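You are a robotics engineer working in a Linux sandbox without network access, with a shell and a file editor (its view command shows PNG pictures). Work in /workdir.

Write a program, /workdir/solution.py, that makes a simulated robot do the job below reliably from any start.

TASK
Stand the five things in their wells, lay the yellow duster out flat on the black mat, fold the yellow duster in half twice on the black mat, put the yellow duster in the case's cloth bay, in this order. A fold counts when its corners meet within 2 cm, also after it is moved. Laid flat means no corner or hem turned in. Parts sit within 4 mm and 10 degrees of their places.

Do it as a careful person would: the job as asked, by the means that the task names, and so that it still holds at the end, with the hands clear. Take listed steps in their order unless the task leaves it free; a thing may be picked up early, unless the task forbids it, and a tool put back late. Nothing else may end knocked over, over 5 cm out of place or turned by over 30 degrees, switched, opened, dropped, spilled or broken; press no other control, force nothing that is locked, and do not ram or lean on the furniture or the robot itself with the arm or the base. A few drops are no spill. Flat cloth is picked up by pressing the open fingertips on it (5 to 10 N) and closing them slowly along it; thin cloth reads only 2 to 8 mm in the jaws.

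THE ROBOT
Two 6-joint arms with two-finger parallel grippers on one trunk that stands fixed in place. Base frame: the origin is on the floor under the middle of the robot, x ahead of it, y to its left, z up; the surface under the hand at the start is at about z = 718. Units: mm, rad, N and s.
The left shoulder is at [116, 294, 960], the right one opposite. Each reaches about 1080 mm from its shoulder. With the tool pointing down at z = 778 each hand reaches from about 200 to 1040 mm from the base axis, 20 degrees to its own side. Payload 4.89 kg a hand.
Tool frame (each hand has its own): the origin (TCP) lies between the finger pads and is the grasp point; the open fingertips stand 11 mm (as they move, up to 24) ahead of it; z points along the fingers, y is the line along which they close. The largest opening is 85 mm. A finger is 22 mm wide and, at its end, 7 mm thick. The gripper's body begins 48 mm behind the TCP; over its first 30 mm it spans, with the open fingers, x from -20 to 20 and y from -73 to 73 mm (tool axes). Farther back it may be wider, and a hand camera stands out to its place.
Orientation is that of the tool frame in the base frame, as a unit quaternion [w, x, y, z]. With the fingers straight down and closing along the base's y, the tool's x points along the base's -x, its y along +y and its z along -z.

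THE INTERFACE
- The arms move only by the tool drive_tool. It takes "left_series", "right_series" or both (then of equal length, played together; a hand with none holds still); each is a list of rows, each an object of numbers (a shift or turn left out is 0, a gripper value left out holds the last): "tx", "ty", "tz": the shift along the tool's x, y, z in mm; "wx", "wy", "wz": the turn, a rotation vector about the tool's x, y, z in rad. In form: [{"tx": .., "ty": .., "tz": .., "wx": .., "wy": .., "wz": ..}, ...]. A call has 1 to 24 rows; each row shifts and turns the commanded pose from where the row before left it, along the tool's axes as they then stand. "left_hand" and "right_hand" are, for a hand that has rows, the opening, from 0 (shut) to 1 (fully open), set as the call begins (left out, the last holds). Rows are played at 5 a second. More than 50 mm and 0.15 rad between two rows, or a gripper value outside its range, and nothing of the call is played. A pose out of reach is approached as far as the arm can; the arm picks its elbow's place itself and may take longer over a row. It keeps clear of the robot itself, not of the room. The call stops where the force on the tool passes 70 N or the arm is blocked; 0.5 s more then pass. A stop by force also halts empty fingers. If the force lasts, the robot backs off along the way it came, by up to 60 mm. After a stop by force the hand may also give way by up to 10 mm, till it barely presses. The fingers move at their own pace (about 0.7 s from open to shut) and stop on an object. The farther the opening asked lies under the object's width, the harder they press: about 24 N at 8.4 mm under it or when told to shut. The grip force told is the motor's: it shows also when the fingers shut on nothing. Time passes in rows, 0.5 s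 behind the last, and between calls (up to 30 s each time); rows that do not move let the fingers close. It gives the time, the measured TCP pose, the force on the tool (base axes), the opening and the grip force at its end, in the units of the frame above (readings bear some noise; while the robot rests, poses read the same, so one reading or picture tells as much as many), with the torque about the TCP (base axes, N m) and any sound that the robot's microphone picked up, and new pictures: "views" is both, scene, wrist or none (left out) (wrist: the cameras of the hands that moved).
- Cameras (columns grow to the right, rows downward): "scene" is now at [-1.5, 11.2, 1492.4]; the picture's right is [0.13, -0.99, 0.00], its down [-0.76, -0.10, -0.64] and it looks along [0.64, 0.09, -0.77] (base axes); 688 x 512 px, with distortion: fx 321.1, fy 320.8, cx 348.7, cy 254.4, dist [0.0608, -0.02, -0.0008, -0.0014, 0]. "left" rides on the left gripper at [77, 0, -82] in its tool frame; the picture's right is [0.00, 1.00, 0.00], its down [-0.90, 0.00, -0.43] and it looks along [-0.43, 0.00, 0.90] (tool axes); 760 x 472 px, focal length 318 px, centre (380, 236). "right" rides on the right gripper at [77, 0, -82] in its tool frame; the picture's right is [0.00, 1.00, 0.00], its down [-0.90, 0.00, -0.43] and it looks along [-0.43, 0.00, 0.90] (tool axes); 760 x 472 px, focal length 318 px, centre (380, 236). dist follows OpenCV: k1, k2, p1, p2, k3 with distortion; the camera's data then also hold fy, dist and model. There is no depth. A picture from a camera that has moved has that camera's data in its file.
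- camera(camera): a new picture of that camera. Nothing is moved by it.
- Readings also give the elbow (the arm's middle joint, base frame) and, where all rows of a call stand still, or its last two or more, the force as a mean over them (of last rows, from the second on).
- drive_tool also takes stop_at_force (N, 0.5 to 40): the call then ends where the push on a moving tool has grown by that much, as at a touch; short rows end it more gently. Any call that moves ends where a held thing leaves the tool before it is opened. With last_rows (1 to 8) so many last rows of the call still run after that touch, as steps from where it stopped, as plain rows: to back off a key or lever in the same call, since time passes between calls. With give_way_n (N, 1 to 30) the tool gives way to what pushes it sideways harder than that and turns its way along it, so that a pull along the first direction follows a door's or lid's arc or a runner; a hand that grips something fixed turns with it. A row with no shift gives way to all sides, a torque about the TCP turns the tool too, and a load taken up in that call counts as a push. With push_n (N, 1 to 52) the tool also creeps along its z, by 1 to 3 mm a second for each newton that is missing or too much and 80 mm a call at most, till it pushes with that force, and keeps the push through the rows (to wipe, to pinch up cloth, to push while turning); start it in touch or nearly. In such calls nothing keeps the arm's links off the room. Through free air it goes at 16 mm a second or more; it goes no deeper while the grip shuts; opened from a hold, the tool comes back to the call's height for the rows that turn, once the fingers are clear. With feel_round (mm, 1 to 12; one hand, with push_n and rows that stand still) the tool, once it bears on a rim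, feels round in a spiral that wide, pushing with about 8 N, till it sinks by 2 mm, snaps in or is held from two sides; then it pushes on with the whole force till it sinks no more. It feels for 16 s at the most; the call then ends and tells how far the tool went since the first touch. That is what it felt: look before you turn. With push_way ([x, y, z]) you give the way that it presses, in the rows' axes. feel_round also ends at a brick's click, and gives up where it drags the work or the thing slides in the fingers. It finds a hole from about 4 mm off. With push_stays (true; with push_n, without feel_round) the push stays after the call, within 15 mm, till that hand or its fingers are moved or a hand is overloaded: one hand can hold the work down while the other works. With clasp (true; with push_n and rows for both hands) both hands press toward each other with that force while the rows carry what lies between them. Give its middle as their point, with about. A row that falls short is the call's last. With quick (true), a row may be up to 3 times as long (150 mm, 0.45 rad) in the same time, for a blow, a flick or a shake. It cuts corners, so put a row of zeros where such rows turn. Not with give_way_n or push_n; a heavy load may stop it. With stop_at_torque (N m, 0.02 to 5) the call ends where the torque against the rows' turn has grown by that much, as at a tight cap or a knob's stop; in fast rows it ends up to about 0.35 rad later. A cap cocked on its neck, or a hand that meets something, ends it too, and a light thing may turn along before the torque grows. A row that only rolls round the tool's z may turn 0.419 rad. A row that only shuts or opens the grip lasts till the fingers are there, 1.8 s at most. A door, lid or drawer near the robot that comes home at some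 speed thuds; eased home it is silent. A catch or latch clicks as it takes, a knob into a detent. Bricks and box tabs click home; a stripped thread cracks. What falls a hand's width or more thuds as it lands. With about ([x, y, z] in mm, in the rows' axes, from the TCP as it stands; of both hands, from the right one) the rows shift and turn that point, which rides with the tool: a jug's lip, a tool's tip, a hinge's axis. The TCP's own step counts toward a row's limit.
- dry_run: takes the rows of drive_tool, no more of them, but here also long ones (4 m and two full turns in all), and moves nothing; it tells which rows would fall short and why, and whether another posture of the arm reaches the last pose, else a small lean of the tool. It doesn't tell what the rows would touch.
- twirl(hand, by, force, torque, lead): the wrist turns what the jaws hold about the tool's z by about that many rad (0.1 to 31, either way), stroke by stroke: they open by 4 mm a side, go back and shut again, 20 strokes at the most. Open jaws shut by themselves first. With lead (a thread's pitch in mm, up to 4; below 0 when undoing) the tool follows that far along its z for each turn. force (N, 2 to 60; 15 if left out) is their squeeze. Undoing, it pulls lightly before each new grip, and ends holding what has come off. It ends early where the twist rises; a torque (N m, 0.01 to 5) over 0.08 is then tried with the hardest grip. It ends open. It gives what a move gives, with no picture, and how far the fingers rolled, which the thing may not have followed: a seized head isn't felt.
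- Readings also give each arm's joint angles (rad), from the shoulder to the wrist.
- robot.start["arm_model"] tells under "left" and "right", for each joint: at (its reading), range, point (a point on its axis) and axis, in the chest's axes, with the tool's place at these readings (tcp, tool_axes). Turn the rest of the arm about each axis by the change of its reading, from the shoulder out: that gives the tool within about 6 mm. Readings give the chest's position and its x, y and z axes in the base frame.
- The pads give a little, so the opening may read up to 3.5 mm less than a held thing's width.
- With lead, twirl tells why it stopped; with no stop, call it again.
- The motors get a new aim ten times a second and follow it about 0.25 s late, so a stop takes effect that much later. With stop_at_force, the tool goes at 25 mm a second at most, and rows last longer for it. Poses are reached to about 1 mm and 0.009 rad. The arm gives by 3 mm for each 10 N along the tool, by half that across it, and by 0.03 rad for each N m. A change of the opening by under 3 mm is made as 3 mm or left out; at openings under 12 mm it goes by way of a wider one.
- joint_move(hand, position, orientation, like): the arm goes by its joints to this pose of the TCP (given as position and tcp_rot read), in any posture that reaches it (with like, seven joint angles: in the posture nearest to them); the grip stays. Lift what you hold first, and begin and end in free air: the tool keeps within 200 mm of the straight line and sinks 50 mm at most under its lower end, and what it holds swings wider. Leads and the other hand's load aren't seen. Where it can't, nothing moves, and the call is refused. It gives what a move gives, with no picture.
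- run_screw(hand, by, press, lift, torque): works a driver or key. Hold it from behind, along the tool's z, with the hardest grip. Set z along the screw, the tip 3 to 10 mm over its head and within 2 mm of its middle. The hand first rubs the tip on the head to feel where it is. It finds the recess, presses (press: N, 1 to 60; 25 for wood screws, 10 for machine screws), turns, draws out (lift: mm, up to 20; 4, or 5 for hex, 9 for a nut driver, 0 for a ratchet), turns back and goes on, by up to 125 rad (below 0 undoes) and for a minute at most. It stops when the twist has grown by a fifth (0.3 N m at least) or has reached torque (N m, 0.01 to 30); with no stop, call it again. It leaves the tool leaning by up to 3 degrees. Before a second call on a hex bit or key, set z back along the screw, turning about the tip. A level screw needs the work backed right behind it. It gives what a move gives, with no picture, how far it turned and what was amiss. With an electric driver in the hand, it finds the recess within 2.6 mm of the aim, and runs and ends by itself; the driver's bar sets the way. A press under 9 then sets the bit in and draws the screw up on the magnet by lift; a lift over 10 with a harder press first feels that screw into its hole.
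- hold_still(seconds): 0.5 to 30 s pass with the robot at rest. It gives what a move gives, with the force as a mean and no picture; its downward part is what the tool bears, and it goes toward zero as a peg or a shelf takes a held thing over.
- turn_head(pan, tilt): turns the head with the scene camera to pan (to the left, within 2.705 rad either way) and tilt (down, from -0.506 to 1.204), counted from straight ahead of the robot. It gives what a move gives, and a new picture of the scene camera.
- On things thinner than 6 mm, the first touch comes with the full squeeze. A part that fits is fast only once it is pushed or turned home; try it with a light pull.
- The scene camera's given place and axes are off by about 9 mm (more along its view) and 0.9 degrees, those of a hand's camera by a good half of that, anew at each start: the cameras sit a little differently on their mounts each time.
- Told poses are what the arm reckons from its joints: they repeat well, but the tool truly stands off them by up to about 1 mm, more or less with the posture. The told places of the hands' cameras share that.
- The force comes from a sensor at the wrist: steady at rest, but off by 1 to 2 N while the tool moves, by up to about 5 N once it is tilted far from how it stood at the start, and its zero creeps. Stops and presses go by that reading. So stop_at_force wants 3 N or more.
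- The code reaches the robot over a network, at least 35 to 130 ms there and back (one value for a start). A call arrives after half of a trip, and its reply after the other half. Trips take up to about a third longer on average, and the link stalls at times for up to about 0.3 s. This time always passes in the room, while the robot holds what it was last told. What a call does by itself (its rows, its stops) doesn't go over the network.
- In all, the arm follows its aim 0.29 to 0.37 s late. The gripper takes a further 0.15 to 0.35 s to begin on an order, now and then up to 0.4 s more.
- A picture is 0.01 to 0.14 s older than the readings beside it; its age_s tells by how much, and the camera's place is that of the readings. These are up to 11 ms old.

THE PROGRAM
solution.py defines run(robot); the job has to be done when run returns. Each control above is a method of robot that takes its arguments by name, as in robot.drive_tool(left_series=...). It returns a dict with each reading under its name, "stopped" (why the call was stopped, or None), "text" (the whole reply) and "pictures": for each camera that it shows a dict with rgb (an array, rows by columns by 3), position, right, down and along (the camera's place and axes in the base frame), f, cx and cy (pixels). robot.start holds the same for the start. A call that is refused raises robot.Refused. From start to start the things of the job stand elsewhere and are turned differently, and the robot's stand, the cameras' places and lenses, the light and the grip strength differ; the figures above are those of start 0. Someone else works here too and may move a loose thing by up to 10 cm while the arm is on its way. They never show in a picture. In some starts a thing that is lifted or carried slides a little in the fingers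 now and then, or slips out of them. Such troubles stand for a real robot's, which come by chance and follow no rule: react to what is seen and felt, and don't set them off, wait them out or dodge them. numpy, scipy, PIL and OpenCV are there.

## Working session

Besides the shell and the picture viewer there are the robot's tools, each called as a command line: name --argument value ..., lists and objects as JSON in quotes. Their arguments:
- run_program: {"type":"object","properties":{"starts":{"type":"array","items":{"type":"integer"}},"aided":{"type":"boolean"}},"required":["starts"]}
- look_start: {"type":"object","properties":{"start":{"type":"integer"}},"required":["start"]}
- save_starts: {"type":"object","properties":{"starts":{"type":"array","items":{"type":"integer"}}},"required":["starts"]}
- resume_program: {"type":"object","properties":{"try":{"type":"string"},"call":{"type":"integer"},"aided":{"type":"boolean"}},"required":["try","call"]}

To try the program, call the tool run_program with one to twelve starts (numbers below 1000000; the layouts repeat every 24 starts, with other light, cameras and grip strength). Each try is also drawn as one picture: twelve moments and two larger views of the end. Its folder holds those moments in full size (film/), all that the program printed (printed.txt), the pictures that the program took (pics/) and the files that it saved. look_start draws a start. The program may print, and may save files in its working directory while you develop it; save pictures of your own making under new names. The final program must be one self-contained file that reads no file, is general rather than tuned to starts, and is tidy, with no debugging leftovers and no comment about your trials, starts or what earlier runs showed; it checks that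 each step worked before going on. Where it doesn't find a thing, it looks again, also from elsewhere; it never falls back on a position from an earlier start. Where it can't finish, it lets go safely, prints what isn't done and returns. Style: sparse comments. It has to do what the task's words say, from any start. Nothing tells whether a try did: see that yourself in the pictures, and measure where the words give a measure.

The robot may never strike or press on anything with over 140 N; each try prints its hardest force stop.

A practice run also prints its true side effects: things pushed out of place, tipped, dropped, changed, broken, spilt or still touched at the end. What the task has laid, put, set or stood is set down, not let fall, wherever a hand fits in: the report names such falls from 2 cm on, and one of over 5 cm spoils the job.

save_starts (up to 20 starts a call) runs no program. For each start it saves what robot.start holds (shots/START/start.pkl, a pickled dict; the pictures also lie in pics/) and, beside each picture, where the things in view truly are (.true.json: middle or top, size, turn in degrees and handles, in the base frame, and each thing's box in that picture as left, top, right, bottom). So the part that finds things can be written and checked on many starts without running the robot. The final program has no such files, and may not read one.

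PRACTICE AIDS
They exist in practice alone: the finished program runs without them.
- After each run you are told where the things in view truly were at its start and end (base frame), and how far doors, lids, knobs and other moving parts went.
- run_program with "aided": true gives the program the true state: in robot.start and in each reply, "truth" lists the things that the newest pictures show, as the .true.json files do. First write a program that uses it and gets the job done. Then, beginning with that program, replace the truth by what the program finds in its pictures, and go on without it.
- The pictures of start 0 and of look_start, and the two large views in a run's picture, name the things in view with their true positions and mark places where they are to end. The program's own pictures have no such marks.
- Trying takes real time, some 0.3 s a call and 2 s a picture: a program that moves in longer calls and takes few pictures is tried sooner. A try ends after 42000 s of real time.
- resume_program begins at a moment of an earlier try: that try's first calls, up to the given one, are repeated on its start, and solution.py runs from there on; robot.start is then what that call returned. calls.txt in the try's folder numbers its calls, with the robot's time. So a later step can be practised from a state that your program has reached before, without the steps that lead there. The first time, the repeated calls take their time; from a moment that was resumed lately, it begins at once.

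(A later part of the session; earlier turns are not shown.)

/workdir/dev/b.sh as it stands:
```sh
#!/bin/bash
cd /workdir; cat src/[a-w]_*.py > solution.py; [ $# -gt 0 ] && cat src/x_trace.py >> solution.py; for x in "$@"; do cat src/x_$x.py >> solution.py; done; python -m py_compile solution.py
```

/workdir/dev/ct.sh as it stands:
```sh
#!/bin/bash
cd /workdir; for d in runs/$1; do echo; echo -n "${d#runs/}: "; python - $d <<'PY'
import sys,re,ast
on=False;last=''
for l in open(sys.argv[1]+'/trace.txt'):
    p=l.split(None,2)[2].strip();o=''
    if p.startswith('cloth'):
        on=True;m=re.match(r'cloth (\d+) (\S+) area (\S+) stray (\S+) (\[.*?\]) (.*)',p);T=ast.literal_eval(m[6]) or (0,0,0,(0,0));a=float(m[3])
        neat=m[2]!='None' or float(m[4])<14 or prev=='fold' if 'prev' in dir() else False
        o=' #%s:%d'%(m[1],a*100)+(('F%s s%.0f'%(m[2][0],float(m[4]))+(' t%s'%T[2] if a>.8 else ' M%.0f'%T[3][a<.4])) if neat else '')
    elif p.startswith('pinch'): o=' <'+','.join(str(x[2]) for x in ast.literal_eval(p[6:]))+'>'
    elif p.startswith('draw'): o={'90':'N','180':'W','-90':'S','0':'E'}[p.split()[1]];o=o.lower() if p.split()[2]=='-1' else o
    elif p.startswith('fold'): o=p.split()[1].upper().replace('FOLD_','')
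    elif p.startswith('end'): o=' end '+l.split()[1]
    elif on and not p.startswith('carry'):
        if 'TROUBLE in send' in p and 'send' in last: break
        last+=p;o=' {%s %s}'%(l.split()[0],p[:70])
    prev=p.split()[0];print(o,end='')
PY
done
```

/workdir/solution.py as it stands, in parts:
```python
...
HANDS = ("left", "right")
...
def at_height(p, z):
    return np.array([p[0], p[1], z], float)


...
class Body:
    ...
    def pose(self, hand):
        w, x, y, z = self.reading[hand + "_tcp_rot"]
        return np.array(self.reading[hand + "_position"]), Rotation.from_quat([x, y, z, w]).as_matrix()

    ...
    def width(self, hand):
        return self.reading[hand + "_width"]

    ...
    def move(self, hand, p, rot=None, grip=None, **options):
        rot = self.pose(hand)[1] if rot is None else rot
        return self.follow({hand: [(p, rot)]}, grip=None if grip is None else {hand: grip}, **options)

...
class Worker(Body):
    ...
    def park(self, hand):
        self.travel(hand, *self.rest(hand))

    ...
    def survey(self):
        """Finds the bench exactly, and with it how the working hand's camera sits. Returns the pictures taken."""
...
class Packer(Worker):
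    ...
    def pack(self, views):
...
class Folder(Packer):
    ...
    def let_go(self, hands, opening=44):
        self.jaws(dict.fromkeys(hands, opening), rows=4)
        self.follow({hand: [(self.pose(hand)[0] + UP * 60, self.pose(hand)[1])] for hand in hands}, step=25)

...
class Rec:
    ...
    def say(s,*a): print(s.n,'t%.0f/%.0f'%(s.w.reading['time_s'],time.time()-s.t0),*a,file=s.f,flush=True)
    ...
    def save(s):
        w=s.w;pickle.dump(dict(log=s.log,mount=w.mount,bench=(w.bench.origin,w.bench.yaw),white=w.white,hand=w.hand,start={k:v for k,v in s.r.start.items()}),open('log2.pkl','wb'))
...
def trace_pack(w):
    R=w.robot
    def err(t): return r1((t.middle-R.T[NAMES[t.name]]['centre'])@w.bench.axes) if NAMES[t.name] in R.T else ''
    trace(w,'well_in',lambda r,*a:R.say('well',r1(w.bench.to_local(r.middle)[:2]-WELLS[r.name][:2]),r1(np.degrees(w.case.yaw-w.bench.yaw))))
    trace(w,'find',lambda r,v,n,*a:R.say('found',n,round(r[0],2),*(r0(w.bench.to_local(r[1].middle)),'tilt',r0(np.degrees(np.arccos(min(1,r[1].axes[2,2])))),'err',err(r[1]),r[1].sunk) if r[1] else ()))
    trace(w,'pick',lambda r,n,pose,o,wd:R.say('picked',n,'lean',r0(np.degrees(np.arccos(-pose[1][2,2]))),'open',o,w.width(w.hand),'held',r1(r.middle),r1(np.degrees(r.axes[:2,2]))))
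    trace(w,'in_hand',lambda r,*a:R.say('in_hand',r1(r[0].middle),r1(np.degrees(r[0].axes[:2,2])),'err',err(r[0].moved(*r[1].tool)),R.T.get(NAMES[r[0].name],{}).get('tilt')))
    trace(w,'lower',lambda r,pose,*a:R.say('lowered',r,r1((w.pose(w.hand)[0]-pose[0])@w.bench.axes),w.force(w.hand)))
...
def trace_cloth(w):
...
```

```bash
cd /workdir && cat > src/i_run.py <<'EOF'


# ---------------------------------------------------------------- the job

def stand_clear(worker):
    """Sets down whatever the hands still hold, and takes them away from the work."""
    for hand in HANDS:
        with contextlib.suppress(Trouble, worker.robot.Refused):
            if worker.reading[hand + "_grip_force"] > 8:
                worker.move(hand, at_height(worker.pose(hand)[0], worker.bench.origin[2] + 40), stop_at_force=6)
                worker.let_go([hand], worker.width(hand) + 20)
    for hand in HANDS:
        with contextlib.suppress(Trouble, worker.robot.Refused):
            worker.park(hand)


def run(robot):
    worker = Folder(robot)
    steps = {"stand the five things in their wells": lambda: worker.pack(worker.survey()),
             "flatten, fold and stow the duster": worker.fold_and_stow}
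    try:
        for name in list(steps):
            steps[name]()
            del steps[name]
        print("Done: the five things stand in their wells and the duster lies folded in its bay.")
    except (Trouble, robot.Refused) as trouble:
        print(f"Stopped: {trouble}. Not done: {'; '.join(steps)}.")
    if worker.case:
        stand_clear(worker)
EOF
cat > src/x_all.py <<'EOF'
_run,_Folder=run,Folder
def run(robot):
    global Folder
    R=Rec(robot);w=R.w=_Folder(R);trace_pack(w);Folder=lambda r:w
    fs=w.fold_and_stow
    def f(): trace_cloth(w);fs()
    w.fold_and_stow=f
    try: _run(R)
    except Exception: print(traceback.format_exc()[-400:])
    R.say('end');R.save()
EOF
cat src/x_p3.py src/x_go.py | head -50; dev/b.sh all; wc solution.py
```

```text
def job():
    q=open('/workdir/dev/which').read().strip().split('\n');open('/workdir/dev/which','w').write('\n'.join(q[1:]));print(q[0]);run,rest=q[0].split(None,1);return run,eval(rest)
import os
SHOTS=pickle.load(open('/workdir/dev/shots.pkl','rb')) if os.path.exists('/workdir/dev/shots.pkl') else []
def shot(w,h,tag):
    im=w.robot.camera(camera=h)['pictures'][h]['rgb'][205:365,280:480,::-1].copy()
    cv2.putText(im,tag,(3,13),0,.45,(255,255,255));SHOTS.append(im)
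def sheet(cols):
    pickle.dump(SHOTS,open('/workdir/dev/shots.pkl','wb'))
    while len(SHOTS)%cols: SHOTS.append(SHOTS[0]*0)
    cv2.imwrite('/workdir/dev/m1.png',np.vstack([np.hstack(SHOTS[i:i+cols]) for i in range(0,len(SHOTS),cols)]))
def wrench(w,h):
    p,r=w.pose(h);return r1(w.force(h)@r),np.round(np.array(w.reading[h+'_ft_torque'])@r,2).tolist(),r1(w.bench.to_local(p)[2]-tip_reach(w.width(h)))
def edge_pinch(w,h,spot,inward,cam,deep,o,tilt,push,steps,tag):
    near=lambda:[r0(c) for c in w.bench.to_local(w.robot.T['yellow duster']['own_corners'])-spot if length(c)<100]
    inward=w.bench.axes@inward;cam=w.bench.axes@cam
    rot=turn(np.cross(inward,UP)*np.radians(tilt))@facing(bearing(-cam))
    p=w.bench.to_room(spot+UP*26)+inward*(deep-o/2)-at_height(rot[:,2],0)*22
    w.travel(h,p+UP*50,rot,grip=o);w.follow({h:[(p+UP*12,rot),(p+UP*5,rot),(p,rot)]},step=20)
    t0=wrench(w,h)[1][0];log=[]
    w.jaws({h:o},rows=4,push_n=push);log.append(round(wrench(w,h)[1][0]-t0,2));shot(w,h,tag)
    for a,b in zip((o,*steps),steps):
        w.drive(**{h+'_series':[{'tx':0.},{'ty':float(rot[:,1]@inward)*(a-b)/2},{'tx':0.},{'tx':0.},{'tx':0.}],h+'_hand':b/85},push_n=push)
        log.append(round(wrench(w,h)[1][0]-t0,2));shot(w,h,'%.1f'%w.width(h))
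    p,r=w.pose(h);w.move(h,p+UP*35+inward*5,step=15);shot(w,h,'%.1f'%w.width(h));print(log,near())
    w.move(h,p+UP*8,step=15);w.jaws({h:o},rows=4);w.move(h,p+UP*40,step=15);shot(w,h,'off');print(near())
def run(robot):
    run,V=job();R,w=boot(robot,run);R.camera(camera='scene');C=tc(w)
    x0,x1=np.sort(C[:,0]).reshape(2,2).mean(1);X,Y=np.eye(3)[:2]
    for (deep,o,tilt,push,steps),(x,s) in zip(V,((x1,-1),(x0,1))):
        y=C[np.abs(C[:,0]-x)<30,1].mean()
        edge_pinch(w,'left',np.array([x,y+18,0]),X*s,-Y,deep,o,tilt,push,steps,str((deep,o,tilt,push)))
    sheet(6)
def run(robot):
    run,steps=job();R,w=boot(robot,run);trace_cloth(w);S=w.find_cloth()
    for s in steps.split(): getattr(w,s)(S);S=w.find_cloth(MAT*(s!='stow'))
    R.save();print(open('trace.txt').read())
  1928  12713 104777 solution.py
```

run_program --starts '[2021,47,1004,119,1002,1006,3000,3001,3002,3003,3004,3005]' --aided true

```text
start 2021: the program ran to its end; ended at 1663 s after 641 calls; force stops 0; side effects: none; picture: runs/051_start2021/film.png
truly, at the start (base frame, mm): brass slide middle [967.0, 554.0, 757.0], turned 26.0 degrees; fret paste tin middle [946.0, 464.0, 759.0], turned 176.0 degrees; pocket tuner middle [780.0, 257.0, 762.0], turned -132.0 degrees; gloss cleaner bottle middle [814.0, 308.0, 781.0], turned -123.0 degrees; string oil bottle middle [762.0, 201.0, 773.0], turned -153.0 degrees; yellow duster middle [765.0, -43.0, 746.0], its own corners [[704.0, -86.0, 728.0], [774.0, -32.0, 728.0], [891.0, 5.0, 728.0], [735.0, -96.0, 739.0]], 27% lying open; black mat top [696.0, -54.0, 727.0], turned 47.0 degrees; case's cloth bay top [970.0, 189.0, 744.0], turned -133.0 degrees
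truly, at the end (base frame, mm): brass slide middle [1060.0, 304.0, 781.0], turned 26.0 degrees; fret paste tin middle [1110.0, 354.0, 771.0], turned 115.0 degrees; pocket tuner middle [1041.0, 378.0, 774.0], turned -134.0 degrees; gloss cleaner bottle middle [1166.0, 302.0, 793.0], turned -122.0 degrees; string oil bottle middle [1117.0, 252.0, 785.0], turned 79.0 degrees; yellow duster middle [975.0, 193.0, 749.0], its own corners [[912.0, 232.0, 759.0], [911.0, 212.0, 759.0], [868.0, 177.0, 747.0], [865.0, 194.0, 747.0]], 26% lying open; black mat top [696.0, -54.0, 727.0], turned 47.0 degrees; case's cloth bay top [968.0, 191.0, 744.0], turned -134.0 degrees
truly, parts that move: cassette winder crank turns from 0 (shut) to 360 (open) degrees: -0 at the start, -0 to -0 on the way, -0 at the end
Done: the five things stand in their wells and the duster lies folded in its bay.

start 47: the program ran to its end; ended at 2933 s after 1099 calls; force stops 0; side effects: none; picture: runs/051_start47/film.png
truly, at the start (base frame, mm): brass slide middle [990.0, 645.0, 758.0], turned -103.0 degrees; fret paste tin middle [897.0, 465.0, 760.0], turned -133.0 degrees; pocket tuner middle [787.0, 447.0, 759.0], turned -35.0 degrees; gloss cleaner bottle middle [872.0, 386.0, 783.0], turned 166.0 degrees; string oil bottle middle [742.0, 350.0, 774.0], turned 108.0 degrees; yellow duster middle [773.0, 19.0, 746.0], its own corners [[726.0, -63.0, 729.0], [784.0, 23.0, 731.0], [868.0, 108.0, 729.0], [771.0, -57.0, 733.0]], 28% lying open; black mat top [716.0, -7.0, 728.0], turned 51.0 degrees; case's cloth bay top [971.0, 257.0, 745.0], turned -129.0 degrees
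truly, at the end (base frame, mm): brass slide middle [1052.0, 379.0, 782.0], turned -163.0 degrees; fret paste tin middle [1096.0, 435.0, 772.0], turned -94.0 degrees; pocket tuner middle [1026.0, 451.0, 775.0], turned -129.0 degrees; gloss cleaner bottle middle [1158.0, 389.0, 795.0], turned -54.0 degrees; string oil bottle middle [1115.0, 333.0, 786.0], turned -40.0 degrees; yellow duster middle [691.0, -49.0, 731.0], its own corners [[907.0, -27.0, 738.0], [708.0, -265.0, 737.0], [469.0, -67.0, 736.0], [671.0, 166.0, 731.0]], 97% lying open; black mat top [716.0, -7.0, 728.0], turned 51.0 degrees; case's cloth bay top [972.0, 258.0, 745.0], turned -128.0 degrees
truly, parts that move: cassette winder crank turns from 0 (shut) to 360 (open) degrees: -0 at the start, -0 to -0 on the way, -0 at the end
Looking again: something has been moved.
Stopped: the duster won't lie flat. Not done: flatten, fold and stow the duster.

start 1004: the program ran to its end; ended at 2417 s after 933 calls; force stops 0; side effects: none; picture: runs/051_start1004/film.png
truly, at the start (base frame, mm): brass slide middle [800.0, 314.0, 753.0], turned -4.0 degrees; fret paste tin middle [601.0, 205.0, 739.0], turned 129.0 degrees; pocket tuner middle [958.0, 420.0, 734.0], turned 104.0 degrees; gloss cleaner bottle middle [706.0, 256.0, 765.0], turned 116.0 degrees; string oil bottle middle [832.0, 416.0, 757.0], turned 126.0 degrees; yellow duster middle [593.0, -109.0, 729.0], its own corners [[521.0, -150.0, 712.0], [598.0, -107.0, 712.0], [731.0, -65.0, 712.0], [578.0, -207.0, 712.0]], 30% lying open; black mat top [574.0, -140.0, 711.0], turned 47.0 degrees; case's cloth bay top [848.0, 103.0, 728.0], turned -133.0 degrees; care case job board middle [854.0, 194.0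, 717.0], turned -133.0 degrees; coiled lead middle [855.0, -411.0, 1271.0], turned -133.0 degrees
truly, at the end (base frame, mm): brass slide middle [939.0, 217.0, 765.0], turned -17.0 degrees; fret paste tin middle [988.0, 269.0, 755.0], turned 144.0 degrees; pocket tuner middle [918.0, 290.0, 758.0], turned 47.0 degrees; gloss cleaner bottle middle [1045.0, 218.0, 777.0], turned 106.0 degrees; string oil bottle middle [997.0, 166.0, 769.0], turned 119.0 degrees; yellow duster middle [844.0, 102.0, 732.0], its own corners [[738.0, 95.0, 740.0], [754.0, 105.0, 743.0], [736.0, 103.0, 729.0], [742.0, 101.0, 739.0]], 26% lying open; black mat top [574.0, -140.0, 711.0], turned 47.0 degrees; case's cloth bay top [849.0, 103.0, 728.0], turned -133.0 degrees; coiled lead middle [867.0, -545.0, 1121.0], turned -43.0 degrees; plectrum middle [651.0, 733.0, 750.0], turned -95.0 degrees; pick dish middle [663.0, 743.0, 756.0], turned 47.0 degrees; plectrum middle [669.0, 758.0, 750.0], turned -95.0 degrees; coiled lead middle [855.0, -411.0, 1271.0], turned -133.0 degrees
truly, parts that move: cassette winder crank turns from 0 (shut) to 360 (open) degrees: -0 at the start, -0 to -0 on the way, -0 at the end
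Looking again: the tin slipped from the fingers.
Looking again: the tin slipped from the fingers.
Looking again: the tin slipped from the fingers.
Done: the five things stand in their wells and the duster lies folded in its bay.

start 119: the program ran to its end; ended at 676 s after 292 calls; force stops 0; side effects: none; picture: runs/051_start119/film.png
truly, at the start (base frame, mm): brass slide middle [865.0, 809.0, 743.0], turned -103.0 degrees; fret paste tin middle [773.0, 630.0, 745.0], turned -133.0 degrees; pocket tuner middle [662.0, 612.0, 744.0], turned -35.0 degrees; gloss cleaner bottle middle [748.0, 551.0, 768.0], turned 166.0 degrees; string oil bottle middle [618.0, 515.0, 759.0], turned 108.0 degrees; yellow duster middle [649.0, 183.0, 731.0], its own corners [[601.0, 102.0, 714.0], [660.0, 188.0, 716.0], [744.0, 272.0, 714.0], [647.0, 107.0, 718.0]], 28% lying open; black mat top [592.0, 158.0, 714.0], turned 51.0 degrees; case's cloth bay top [847.0, 421.0, 730.0], turned -129.0 degrees; coiled lead middle [892.0, -91.0, 1274.0], turned -129.0 degrees; coiled lead middle [914.0, -223.0, 1124.0], turned -39.0 degrees
truly, at the end (base frame, mm): brass slide middle [928.0, 541.0, 767.0], turned -163.0 degrees; fret paste tin middle [974.0, 597.0, 757.0], turned -54.0 degrees; pocket tuner middle [903.0, 614.0, 760.0], turned 51.0 degrees; gloss cleaner bottle middle [1034.0, 550.0, 780.0], turned -174.0 degrees; string oil bottle middle [990.0, 495.0, 771.0], turned 97.0 degrees; yellow duster middle [839.0, 419.0, 735.0], its own corners [[740.0, 421.0, 736.0], [733.0, 407.0, 731.0], [734.0, 403.0, 732.0], [734.0, 398.0, 732.0]], 26% lying open; black mat top [592.0, 158.0, 714.0], turned 51.0 degrees; case's cloth bay top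 [847.0, 421.0, 730.0], turned -129.0 degrees
Looking again: something has been moved.
Done: the five things stand in their wells and the duster lies folded in its bay.

start 1002: the program ran to its end; ended at 1742 s after 700 calls; force stops 0; side effects: none; picture: runs/051_start1002/film.png
truly, at the start (base frame, mm): brass slide middle [931.0, 609.0, 764.0], turned -31.0 degrees; fret paste tin middle [773.0, 580.0, 754.0], turned -134.0 degrees; pocket tuner middle [757.0, 481.0, 757.0], turned 110.0 degrees; gloss cleaner bottle middle [658.0, 453.0, 777.0], turned -144.0 degrees; string oil bottle middle [719.0, 406.0, 768.0], turned -63.0 degrees; yellow duster middle [637.0, 159.0, 739.0], its own corners [[566.0, 115.0, 723.0], [645.0, 170.0, 723.0], [772.0, 181.0, 723.0], [613.0, 62.0, 723.0]], 32% lying open; black mat top [601.0, 121.0, 722.0], turned 45.0 degrees; case's cloth bay top [883.0, 356.0, 739.0], turned -135.0 degrees; coiled lead middle [881.0, -293.0, 1132.0], turned -45.0 degrees; coiled lead middle [874.0, -159.0, 1282.0], turned -135.0 degrees
truly, at the end (base frame, mm): brass slide middle [977.0, 467.0, 776.0], turned 29.0 degrees; fret paste tin middle [1027.0, 518.0, 766.0], turned -144.0 degrees; pocket tuner middle [958.0, 542.0, 769.0], turned 46.0 degrees; gloss cleaner bottle middle [1082.0, 464.0, 789.0], turned -134.0 degrees; string oil bottle middle [1033.0, 414.0, 780.0], turned -14.0 degrees; yellow duster middle [875.0, 348.0, 744.0], its own corners [[770.0, 347.0, 743.0], [779.0, 354.0, 753.0], [768.0, 352.0, 740.0], [771.0, 344.0, 742.0]], 26% lying open; black mat top [601.0, 121.0, 722.0], turned 45.0 degrees; case's cloth bay top [883.0, 356.0, 739.0], turned -135.0 degrees
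Done: the five things stand in their wells and the duster lies folded in its bay.

start 1006: the program ran to its end; ended at 1116 s after 469 calls; force stops 0; side effects: none; picture: runs/051_start1006/film.png
truly, at the start (base frame, mm): brass slide middle [817.0, 674.0, 757.0], turned 73.0 degrees; fret paste tin middle [695.0, 428.0, 759.0], turned 113.0 degrees; pocket tuner middle [921.0, 661.0, 762.0], turned 13.0 degrees; gloss cleaner bottle middle [778.0, 503.0, 782.0], turned 126.0 degrees; yellow duster middle [580.0, 124.0, 746.0], its own corners [[522.0, 69.0, 728.0], [581.0, 136.0, 730.0], [696.0, 191.0, 728.0], [562.0, 54.0, 728.0]], 29% lying open; black mat top [595.0, 128.0, 727.0], turned 45.0 degrees; case's cloth bay top [876.0, 363.0, 744.0], turned -135.0 degrees; coiled lead middle [867.0, -151.0, 1288.0], turned -135.0 degrees; coiled lead middle [874.0, -285.0, 1138.0], turned -45.0 degrees
truly, at the end (base frame, mm): brass slide middle [970.0, 473.0, 781.0], turned 31.0 degrees; fret paste tin middle [1021.0, 525.0, 771.0], turned 135.0 degrees; pocket tuner middle [951.0, 549.0, 774.0], turned 44.0 degrees; gloss cleaner bottle middle [1075.0, 472.0, 794.0], turned 128.0 degrees; string oil bottle middle [1027.0, 422.0, 785.0], turned -111.0 degrees; yellow duster middle [872.0, 358.0, 749.0], its own corners [[764.0, 351.0, 745.0], [769.0, 347.0, 755.0], [770.0, 347.0, 757.0], [774.0, 360.0, 749.0]], 26% lying open; black mat top [595.0, 128.0, 727.0], turned 45.0 degrees; case's cloth bay top [876.0, 363.0, 744.0], turned -135.0 degrees
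Done: the five things stand in their wells and the duster lies folded in its bay.

start 3000: the program ran to its end; ended at 2758 s after 1087 calls; force stops 0; side effects: none; picture: runs/051_start3000/film.png
truly, at the start (base frame, mm): brass slide middle [732.0, 296.0, 761.0], turned -53.0 degrees; fret paste tin middle [839.0, 545.0, 751.0], turned -25.0 degrees; pocket tuner middle [684.0, 355.0, 754.0], turned -10.0 degrees; gloss cleaner bottle middle [836.0, 437.0, 774.0], turned -57.0 degrees; string oil bottle middle [755.0, 453.0, 765.0], turned 154.0 degrees; yellow duster middle [658.0, 19.0, 736.0], its own corners [[586.0, -24.0, 720.0], [665.0, 39.0, 720.0], [799.0, 54.0, 720.0], [643.0, -82.0, 721.0]], 31% lying open; black mat top [631.0, 11.0, 720.0], turned 49.0 degrees; case's cloth bay top [895.0, 266.0, 736.0], turned -131.0 degrees; care case job board middle [897.0, 357.0, 725.0], turned -131.0 degrees
truly, at the end (base frame, mm): brass slide middle [978.0, 383.0, 773.0], turned -4.0 degrees; fret paste tin middle [1024.0, 436.0, 763.0], turned 54.0 degrees; pocket tuner middle [954.0, 456.0, 766.0], turned 50.0 degrees; gloss cleaner bottle middle [1083.0, 389.0, 786.0], turned -76.0 degrees; string oil bottle middle [1038.0, 335.0, 777.0], turned 134.0 degrees; yellow duster middle [569.0, -24.0, 726.0], its own corners [[481.0, -9.0, 735.0], [470.0, -28.0, 753.0], [469.0, -12.0, 720.0], [488.0, -26.0, 722.0]], 26% lying open; black mat top [631.0, 11.0, 720.0], turned 49.0 degrees; case's cloth bay top [892.0, 265.0, 736.0], turned -131.0 degrees
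truly, parts that move: cassette winder crank turns from 0 (shut) to 360 (open) degrees: -0 at the start, -0 to -0 on the way, -0 at the end
Looking again: the fingers met something at the tin.
Looking again: the tin slipped from the fingers.
Stopped: the duster won't stay folded. Not done: flatten, fold and stow the duster.

start 3001: the program ran to its end; ended at 2377 s after 958 calls; force stops 0; side effects: none; picture: runs/051_start3001/film.png
truly, at the start (base frame, mm): brass slide middle [921.0, 581.0, 759.0], turned 139.0 degrees; fret paste tin middle [671.0, 387.0, 756.0], turned -62.0 degrees; pocket tuner middle [992.0, 571.0, 764.0], turned -122.0 degrees; gloss cleaner bottle middle [768.0, 341.0, 783.0], turned -168.0 degrees; string oil bottle middle [937.0, 476.0, 775.0], turned 126.0 degrees; yellow duster middle [596.0, 69.0, 746.0], its own corners [[538.0, 1.0, 729.0], [576.0, 108.0, 731.0], [702.0, 145.0, 729.0], [600.0, -1.0, 729.0]], 30% lying open; black mat top [602.0, 47.0, 729.0], turned 39.0 degrees; case's cloth bay top [907.0, 249.0, 746.0], turned -141.0 degrees
truly, at the end (base frame, mm): brass slide middle [1014.0, 349.0, 783.0], turned 159.0 degrees; fret paste tin middle [1069.0, 394.0, 773.0], turned -162.0 degrees; pocket tuner middle [1003.0, 425.0, 776.0], turned -141.0 degrees; gloss cleaner bottle middle [1119.0, 335.0, 795.0], turned 32.0 degrees; string oil bottle middle [1063.0, 290.0, 787.0], turned 155.0 degrees; yellow duster middle [628.0, 39.0, 731.0], its own corners [[599.0, -179.0, 734.0], [756.0, 23.0, 729.0], [659.0, 258.0, 732.0], [412.0, 60.0, 729.0]], 95% lying open; black mat top [602.0, 47.0, 729.0], turned 39.0 degrees; case's cloth bay top [907.0, 249.0, 746.0], turned -141.0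 degrees; coiled lead middle [833.0, -395.0, 1139.0], turned -51.0 degrees
truly, parts that move: cassette winder crank turns from 0 (shut) to 360 (open) degrees: -0 at the start, -0 to -0 on the way, -0 at the end
Stopped: the duster won't lie flat. Not done: flatten, fold and stow the duster.

start 3002: the program ran to its end; ended at 642 s after 262 calls; force stops 0; side effects: none; picture: runs/051_start3002/film.png
truly, at the start (base frame, mm): brass slide middle [891.0, 712.0, 771.0], turned -7.0 degrees; fret paste tin middle [745.0, 631.0, 757.0], turned 176.0 degrees; pocket tuner middle [695.0, 530.0, 764.0], turned 135.0 degrees; gloss cleaner bottle middle [848.0, 615.0, 784.0], turned 31.0 degrees; string oil bottle middle [640.0, 504.0, 775.0], turned 66.0 degrees; yellow duster middle [562.0, 133.0, 749.0], its own corners [[488.0, 71.0, 730.0], [568.0, 127.0, 732.0], [678.0, 170.0, 730.0], [555.0, 33.0, 730.0]], 30% lying open; black mat top [541.0, 158.0, 729.0], turned 41.0 degrees; case's cloth bay top [836.0, 375.0, 746.0], turned -139.0 degrees; coiled lead middle [794.0, -272.0, 1139.0], turned -49.0 degrees; coiled lead middle [795.0, -138.0, 1289.0], turned -139.0 degrees; care case job board middle [850.0, 465.0, 735.0], turned -139.0 degrees
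truly, at the end (base frame, mm): brass slide middle [938.0, 480.0, 783.0], turned -28.0 degrees; fret paste tin middle [990.0, 527.0, 773.0], turned 83.0 degrees; pocket tuner middle [923.0, 556.0, 776.0], turned 41.0 degrees; gloss cleaner bottle middle [1042.0, 470.0, 796.0], turned 21.0 degrees; string oil bottle middle [991.0, 424.0, 787.0], turned 46.0 degrees; yellow duster middle [836.0, 376.0, 750.0], its own corners [[830.0, 270.0, 747.0], [829.0, 274.0, 756.0], [831.0, 273.0, 754.0], [828.0, 270.0, 748.0]], 25% lying open; black mat top [541.0, 158.0, 729.0], turned 41.0 degrees; case's cloth bay top [836.0, 375.0, 746.0], turned -139.0 degrees; coiled lead middle [794.0, -272.0, 1139.0], turned -49.0 degrees
truly, parts that move: cassette winder crank turns from 0 (shut) to 360 (open) degrees: -0 at the start, -0 to -0 on the way, -0 at the end
Done: the five things stand in their wells and the duster lies folded in its bay.

start 3003: the program ran to its end; ended at 559 s after 236 calls; force stops 0; side effects: none; picture: runs/051_start3003/film.png
truly, at the start (base frame, mm): brass slide middle [689.0, 355.0, 753.0], turned -118.0 degrees; fret paste tin middle [970.0, 596.0, 743.0], turned -28.0 degrees; pocket tuner middle [846.0, 573.0, 734.0], turned 56.0 degrees; gloss cleaner bottle middle [758.0, 390.0, 766.0], turned 141.0 degrees; string oil bottle middle [879.0, 515.0, 757.0], turned 148.0 degrees; yellow duster middle [682.0, 50.0, 727.0], its own corners [[615.0, 13.0, 712.0], [692.0, 54.0, 713.0], [806.0, 79.0, 712.0], [676.0, -57.0, 712.0]], 32% lying open; black mat top [655.0, 33.0, 711.0], turned 47.0 degrees; case's cloth bay top [926.0, 280.0, 728.0], turned -133.0 degrees
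truly, at the end (base frame, mm): brass slide middle [1016.0, 394.0, 765.0], turned -128.0 degrees; fret paste tin middle [1064.0, 447.0, 755.0], turned -38.0 degrees; pocket tuner middle [993.0, 469.0, 758.0], turned 48.0 degrees; gloss cleaner bottle middle [1122.0, 397.0, 778.0], turned -79.0 degrees; string oil bottle middle [1074.0, 345.0, 769.0], turned 158.0 degrees; yellow duster middle [923.0, 277.0, 733.0], its own corners [[814.0, 272.0, 729.0], [817.0, 268.0, 731.0], [815.0, 267.0, 733.0], [826.0, 281.0, 734.0]], 26% lying open; black mat top [655.0, 33.0, 711.0], turned 47.0 degrees; case's cloth bay top [926.0, 280.0, 728.0], turned -133.0 degrees
truly, parts that move: cassette winder crank turns from 0 (shut) to 360 (open) degrees: -0 at the start, -0 to -0 on the way, -0 at the end
Done: the five things stand in their wells and the duster lies folded in its bay.

start 3004: the program ran to its end; ended at 570 s after 233 calls; force stops 0; side effects: none; picture: runs/051_start3004/film.png
truly, at the start (base frame, mm): brass slide middle [769.0, 485.0, 755.0], turned 16.0 degrees; fret paste tin middle [891.0, 628.0, 754.0], turned 125.0 degrees; pocket tuner middle [707.0, 350.0, 760.0], turned -118.0 degrees; gloss cleaner bottle middle [925.0, 526.0, 780.0], turned -94.0 degrees; string oil bottle middle [857.0, 479.0, 771.0], turned -64.0 degrees; yellow duster middle [692.0, 31.0, 745.0], its own corners [[641.0, -49.0, 726.0], [704.0, 20.0, 726.0], [793.0, 80.0, 726.0], [696.0, -49.0, 726.0]], 27% lying open; black mat top [652.0, -1.0, 725.0], turned 50.0 degrees; case's cloth bay top [910.0, 259.0, 742.0], turned -130.0 degrees
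truly, at the end (base frame, mm): brass slide middle [994.0, 379.0, 779.0], turned 6.0 degrees; fret paste tin middle [1039.0, 434.0, 769.0], turned 5.0 degrees; pocket tuner middle [968.0, 452.0, 772.0], turned -130.0 degrees; gloss cleaner bottle middle [1099.0, 386.0, 792.0], turned -94.0 degrees; string oil bottle middle [1054.0, 332.0, 783.0], turned -81.0 degrees; yellow duster middle [908.0, 255.0, 746.0], its own corners [[799.0, 241.0, 743.0], [802.0, 239.0, 747.0], [803.0, 232.0, 745.0], [823.0, 248.0, 769.0]], 26% lying open; black mat top [652.0, -1.0, 725.0], turned 50.0 degrees; case's cloth bay top [910.0, 259.0, 742.0], turned -130.0 degrees
truly, parts that move: cassette winder crank turns from 0 (shut) to 360 (open) degrees: -0 at the start, -0 to -0 on the way, -0 at the end
Done: the five things stand in their wells and the duster lies folded in its bay.

start 3005: the program ran to its end; ended at 2903 s after 1071 calls; force stops 0; side effects: none; picture: runs/051_start3005/film.png
truly, at the start (base frame, mm): brass slide middle [967.0, 554.0, 754.0], turned 26.0 degrees; fret paste tin middle [946.0, 464.0, 756.0], turned 176.0 degrees; pocket tuner middle [780.0, 257.0, 759.0], turned -132.0 degrees; gloss cleaner bottle middle [814.0, 308.0, 778.0], turned -123.0 degrees; string oil bottle middle [762.0, 201.0, 770.0], turned -153.0 degrees; yellow duster middle [765.0, -43.0, 743.0], its own corners [[704.0, -86.0, 725.0], [774.0, -32.0, 725.0], [891.0, 5.0, 725.0], [735.0, -96.0, 736.0]], 27% lying open; black mat top [696.0, -54.0, 724.0], turned 47.0 degrees; case's cloth bay top [970.0, 189.0, 741.0], turned -133.0 degrees; coiled lead middle [976.0, -326.0, 1284.0], turned -133.0 degrees
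truly, at the end (base frame, mm): brass slide middle [1060.0, 303.0, 778.0], turned 27.0 degrees; fret paste tin middle [1109.0, 353.0, 768.0], turned 166.0 degrees; pocket tuner middle [1039.0, 376.0, 771.0], turned -133.0 degrees; gloss cleaner bottle middle [1166.0, 303.0, 790.0], turned -122.0 degrees; string oil bottle middle [1118.0, 252.0, 782.0], turned 66.0 degrees; yellow duster middle [728.0, -93.0, 728.0], its own corners [[887.0, -29.0, 729.0], [854.0, -16.0, 727.0], [671.0, -239.0, 739.0], [681.0, -256.0, 734.0]], 49% lying open; black mat top [696.0, -54.0, 724.0], turned 47.0 degrees; case's cloth bay top [970.0, 188.0, 741.0], turned -133.0 degrees
truly, parts that move: cassette winder crank turns from 0 (shut) to 360 (open) degrees: -0 at the start, -0 to -0 on the way, -0 at the end
Stopped: the duster won't lie flat. Not done: flatten, fold and stow the duster.
```

```bash
cd /workdir && dev/ct.sh '051_*'
```

```text
051_start1002:  #1:31 <2.4>N #2:61 <2.4,2.4>N #3:99F0 s6 t11 <2.4,2.4>FOLD #4:51F1 s5 M6 <9.6,6.0>AGAIN #5:28FN s14 M72 <2.4>N #6:30 <2.9>W #7:29 <2.4>N #8:49 <2.4,2.4> {258 SHORT right hand out of reach, approached as far as the arm can: row 1} {259 SHORT left hand out of reach, approached as far as the arm can: row 1 } {260 SHORT left hand out of reach, approached as far as the arm can: row 1 } {261 SHORT left hand out of reach, approached as far as the arm can: row 1 } {263 SHORT right hand out of reach, approached as far as the arm can: row 1}S #9:34 <1.9>N #10:56 <2.4,2.4>S #11:54 <2.4,2.4>W #12:98F0 s7 t16 <2.4,2.4>FOLD #13:51F1 s4 M10 <5.2,4.3>AGAIN #14:25FN s5 M23 <2.4>N #15:34 <2.4>N #16:41 <2.4,2.4>S #17:96FN s10 t21 <2.4,2.4>N #18:98F0 s7 t16 <2.9,2.4>FOLD #19:51F1 s4 M16 <2.9,4.0>AGAIN #20:49FN s15 M30 <9.6,3.1>N #21:48FN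 s12 M27 <2.9,1.9>S #22:53 <2.4,3.1>S #23:54 <2.9,1.9>S #24:54 <2.4,2.4>S #25:62 <2.4,2.4>W #26:98F0 s6 t16 <2.9,2.4>FOLD #27:51F1 s5 M11 <8.4,7.2>AGAIN #28:25F2 s5 M12 <10.3>STOW #29:25F2 s8 M17 end t1742/3214
051_start1004:  #1:30 <2.4>N #2:48 <3.1>W #3:47 <3.1>W #4:47 <2.1>N #5:71 <2.4,2.4>S #6:83 <2.4,2.4>W #7:100F0 s3 t8 <2.4,2.8>FOLD #8:51F1 s3 M4 <2.8,8.0>AGAIN #9:49FN s4 M10 <10.8,8.4>N #10:49FN s8 M5 <5.2,2.4>S #11:50F1 s6 M15 <3.1,2.4>S #12:48FN s9 M9 <10.5,2.8>S #13:47FN s8 M10 <6.3,2.4>S #14:49FN s5 M72 <5.9,2.4>S #15:46FN s8 M80 <3.5,2.4>N #16:47FN s7 M81 <3.8,2.4>S #17:46 <2.4,2.4>S #18:80 <2.4,2.4>W #19:86 <2.4,2.8>N #20:98F0 s5 t15 <2.8,2.8>FOLD #21:51F1 s2 M8 <2.4,4.9>AGAIN #22:48FN s6 M12 <10.1,2.4>N #23:47FN s11 M8 <3.8,2.4>S #24:48F1 s5 M24 <3.5,4.9>N #25:49F1 s5 M20 <3.5,2.4>S #26:49FN s6 M23 <3.1,7.7>N #27:49F1 s5 M22 <2.8,5.6>N #28:49FN s12 M17 <3.1,4.5>S #29:48FN s13 M18 <2.8,10.1>S #30:50 <4.5>W #31:51 <2.4,2.4>S #32:88 <2.4,2.4>S #33:96 <2.4,2.4>N #34:100F0 s7 t12 <3.1,2.4>FOLD #35:51F1 s5 M9 <3.1,5.9>AGAIN #36:49F1 s6 M12 <5.6,6.3>AGAIN #37:25F2 s7 M25 <10.8>STOW #38:25F2 s5 M23 end t2417/3960
051_start1006:  #1:29 <1.5>N #2:49 <2.4>W #3:68 <2.1,2.1>S #4:68 <2.1,2.1>W #5:94 <2.4,2.4>N #6:100F0 s4 t14 <3.3,2.7>FOLD #7:51F1 s5 M6 <5.7,6.3>AGAIN #8:26FN s8 M20 <2.1>N #9:30 <0.0>N #10:32 <0.0>N #11:32 <2.1>N #12:49 <2.4,2.1>S #13:99F0 s6 t20 <2.4,2.4>FOLD #14:51F1 s6 M8 <9.3,6.9>AGAIN #15:26F2 s4 M18 <9.3>STOW #16:25F2 s4 M16 end t1116/1992
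051_start119:  #1:28 <2.4>N #2:56 <2.4>W #3:46 <2.4,3.9>S #4:46 <2.4,2.4>S #5:91 <2.4,2.4>N #6:100F0 s8 t12 <3.3,2.7>FOLD #7:51F1 s5 M10 <6.0,5.1>AGAIN #8:25F2 s9 M13 <12.3>STOW #9:26F2 s8 M24 end t676/1303
051_start2021:  #1:27 <2.0>s #2:34 <2.3>W #3:27 <2.3>W #4:61 <2.3,2.3>w #5:78 <2.3,2.3>n #6:74FN s7 M277 <2.3,2.3>w #7:100F0 s4 t15 <2.3,2.3>FOLD #8:51F1 s4 M9 <11.3,4.9>AGAIN #9:31FN s17 M156 <0.0>N #10:31 <2.3>W #11:70 <2.3,2.3>n #12:80 <2.3,2.3>W #13:92 <2.3,2.3>w #14:100F0 s3 t19 <2.9,2.3>FOLD #15:52F1 s4 M12 <3.2,3.5>AGAIN #16:50FN s4 M11 <2.3,2.3>N #17:53F1 s6 M29 <1.7,1.7>n #18:59 <2.3,2.3>N #19:99F0 s5 t11 <2.3,2.9>N #20:99F0 s4 t11 <2.3,2.3>W #21:100F0 s4 t11 <2.3,2.3>FOLD #22:51F1 s4 M11 <6.7,7.2>AGAIN #23:25F2 s10 M24 <10.4>STOW #24:26F2 s9 M71 end t1663/2910
051_start3000:  #1:31 <2.3>N #2:56 <3.6,2.3>S #3:57 <4.0,2.3>S #4:57 <2.3,2.3>s #5:65 <2.3,2.3>W #6:100F0 s4 t12 <2.9,2.9>FOLD #7:51F1 s2 M4 {314 STOP row 5 (right hand): the held thing left the tool; the comma [3.6,} <7.2,3.2>AGAIN #8:47FN s5 M11 <11.5,4.3>N #9:48FN s5 M10 <2.3,5.2>S #10:50F1 s5 M16 <2.0,4.9>S #11:49F1 s6 M19 <2.0,5.6>S #12:49F1 s7 M18 <2.0,2.9>N #13:39 <5.6>W #14:39 <2.3,5.6>S #15:39 <2.9>N #16:43 <8.8,2.3>S #17:42 <2.3,2.3>W #18:40 <11.2>N #19:42 <3.2>W #20:41 <3.2,2.9>S #21:39 <2.3,2.3>N #22:42 <3.2,4.9>S #23:40 <3.6>N #24:44 <10.4,6.8>S #25:42 <2.3>W #26:48 <2.3,2.3>S #27:95 <2.3,2.3>S #28:97FN s12 t25 <2.3,2.3>N #29:97 <2.3,2.3>W #30:99 <2.3,2.3>n #31:100FN s13 t17 <2.3,2.3>w #32:100FN s12 t23 <2.3,2.3>N #33:100FN s10 t21 <2.3,2.3>W #34:99FN s12 t21 <2.3,2.3>S #35:98FN s13 t26 <2.3,2.3>s #36:99 <2.3,2.3>W #37:98FN s10 t22 <2.3,2.3>w #38:93 <2.3,2.3>N #39:79FN s11 M254 <2.3,2.9>n #40:98FN s9 t20 <2.3,2.3>n #41:99FN s13 t22 <2.3,2.3>S #42:99FN s13 t25 <2.3,2.3>w #43:98F0 s7 t19 <3.2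,3.6>FOLD #44:51F1 s6 M27 <3.2,7.9>AGAIN #45:50F1 s6 M27 <4.9,10.8>AGAIN end t2758/4349
051_start3001:  #1:30 <1.7>N #2:30 <3.2,2.9>W #3:32 <3.2>W #4:44 <2.3,2.3>N #5:54 <2.3,2.3>N #6:59FN s11 M186 <2.3,2.3>S #7:98FN s12 t13 <2.3,2.3>S #8:99FN s12 t15 <2.3,2.3>N #9:100F0 s4 t12 <2.3,2.9>FOLD #10:52F1 s6 M6 <12.5,2.9>AGAIN #11:48FN s7 M8 <2.3,2.9>S #12:49F1 s5 M14 <11.6,3.2>N #13:50F1 s6 M12 <4.9,4.1>S #14:49F1 s8 M20 <2.3,3.2>N #15:49F1 s5 M14 <3.2,2.3>N #16:48FN s8 M18 <2.9,4.1>S #17:48F1 s6 M17 <2.3,3.2>N #18:48F1 s5 M20 <3.2,2.3>S #19:48FN s6 M18 <2.0,2.3>N #20:51FN s11 M30 <0.0,2.3>S #21:50FN s10 M32 <2.3,10.4>S #22:50F1 s8 M26 <3.2,6.7>S #23:45 <3.2,5.2>S #24:44 <3.2,3.2>N #25:48FN s11 M25 <3.2,6.1>S #26:48FN s12 M26 <2.3,5.2>S #27:46FN s10 M38 <2.0,4.9>N #28:46 <3.2,3.2>N #29:47 <3.2,5.5>S #30:48FN s14 M27 <3.2,3.2>N #31:48 <3.2,9.3>S #32:49FN s12 M38 <3.2,2.9>N #33:48FN s11 M30 <3.2,4.9>S #34:48FN s9 M45 <2.0,2.9>N #35:48FN s12 M48 <3.2,4.3>S #36:49FN s8 M49 <3.2,4.9>S #37:49FN s5 M93 <3.2,2.9>N #38:47FN s7 M97 <2.3,2.3>S #39:44 <2.9>N #40:44 <12.5>N #41:44 <2.9>N #42:37 <7.5,2.3>W #43:39 <2.3,2.3>W #44:86 <2.3,2.3>S #45:96 <2.3,2.3>W end t2377/3762
051_start3002:  #1:31 <2.3>N #2:63 <2.3,2.9>N #3:65 <2.3,2.3>S #4:95 <2.3,3.2>W #5:99F0 s7 t13 <2.9,2.3>FOLD #6:51F1 s4 M14 <4.9,6.7>AGAIN #7:25F2 s4 M14 <12.8>STOW #8:25F2 s5 M10 end t642/1262
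051_start3003:  #1:32 <2.4>N #2:44 <2.4,2.4>S #3:98F0 s9 t15 <2.9,4.4>FOLD #4:51F1 s4 M5 <5.9,6.8>AGAIN #5:26F2 s4 M11 <11.2>STOW #6:25F2 s5 M18 end t559/1112
051_start3004:  #1:28 <2.0>N #2:51 <2.3,2.3>S #3:100F0 s3 t18 <2.3,2.9>FOLD #4:51F1 s3 M21 {180 STOP row 5 (left hand): the held thing left the tool; the comman [3.0,} <8.1,6.4>AGAIN #5:26F2 s8 M34 <11.2>STOW #6:26F2 s7 M36 end t570/1111
051_start3005:  #1:27 <2.1>N #2:51 <1.6,2.3>W #3:99F0 s5 t19 <2.3,2.8>FOLD #4:51F1 s5 M8 <4.4,4.4>AGAIN #5:26F2 s8 M33 <5.5>STOW #6:24FN s6 M22 <2.3>W #7:35 <2.8,2.3>n #8:34 <2.3>W #9:45 <2.3,2.8>n #10:44 <2.3>N #11:48 <2.3>W #12:47 <6.4,3.2>n #13:45 <2.8,2.8>n #14:64 <2.3,2.1>n #15:92FN s7 t18 <2.3,2.3>W #16:99F0 s7 t16 <3.2,2.3>FOLD #17:51F1 s6 M5 <9.7,5.5>AGAIN #18:31FN s15 M155 <2.3>N #19:26 <2.3>W #20:48 <2.3,2.3>n #21:90 <2.3,2.3>w #22:87 <2.3,2.3>n #23:91FN s9 t17 <2.3,2.3>W #24:98FN s9 t25 <2.1,2.3>n #25:99F0 s6 t18 <2.3,2.3>N #26:85 <2.3,2.3>N #27:85FN s11 t27 <2.3,2.8>W #28:99FN s10 t17 <2.3,2.3>w #29:98FN s9 t21 <2.3,2.8>w #30:99F0 s8 t18 <2.3,2.3>FOLD #31:51F1 s4 M7 <11.3,4.4>AGAIN #32:28FN s22 M110 <2.8>W #33:27 <3.7>W #34:27 <3.7>W #35:55 <2.3,2.3>n #36:97 <2.3,2.3>n #37:99FN s11 t17 <2.3,2.3>W #38:99FN s11 t16 <2.3,2.3>w #39:100FN s14 t24 <2.3,2.3>n #40:100F0 s8 t17 <2.3,2.3>FOLD #41:51F1 s5 M11 <2.8,5.3>AGAIN #42:48FN s7 M8 <2.1,2.3>N #43:49FN s12 M32 <2.3,2.3>n #44:49FN s9 M45 <3.7,2.1>n #45:48FN s10 M45 <2.1,2.8>N end t2902/4998
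051_start47:  #1:28 <1.9>w #2:36 <3.2>W #3:36 <2.4>N #4:40 <2.4,3.2>W #5:41 <2.4>W #6:43 <2.4,2.4>n #7:96 <2.9,2.4>n #8:99F0 s9 t17 <3.5,2.4>FOLD #9:50F1 s4 M10 <3.5,3.2>AGAIN #10:48FN s8 M23 <2.9,1.9>N #11:48F1 s7 M23 <1.9,2.4>N #12:51F1 s6 M26 <2.9,2.9>n #13:49FN s10 M23 <3.5,1.9>n #14:58 <2.4>W #15:43 <2.4,2.4>n #16:99F0 s8 t18 <2.9,2.4>FOLD #17:50F1 s4 M22 <9.6,5.1>AGAIN #18:33FN s16 M180 <2.9>W #19:32 <2.4>W #20:41 <2.4>N #21:49 <2.9>W #22:48 <1.9,2.4>W #23:64 <2.4,2.4>w #24:98FN s11 t19 <1.9,2.4>n #25:100FN s12 t20 <2.4,2.4>w #26:99F0 s4 t14 <2.4,2.4>FOLD #27:51F1 s5 M12 <2.9,4.8>AGAIN #28:45FN s7 M11 <2.9,1.9>N #29:48FN s8 M13 <2.4,1.9>N #30:51 <1.9,2.9>n #31:50FN s12 M33 <4.0,1.6>n #32:48FN s10 M24 <2.4,2.4>n #33:48 <1.6>N #34:48 <2.4>W #35:51 <1.6,2.4>n #36:71FN s14 M269 <2.4,2.4>n #37:89FN s6 t26 <2.4,2.4>N #38:97F0 s9 t22 <2.9,2.4>FOLD #39:50F1 s8 M29 <5.1,6.1>AGAIN #40:26F2 s11 M33 <4.0>STOW #41:25FN s13 M34 <1.9>N #42:46 <1.9,1.6>n #43:34 <2.4,0.0>n #44:34 <2.4,1.6>n #45:64FN s14 M177 <2.4,2.4>W end t2933/4976
```

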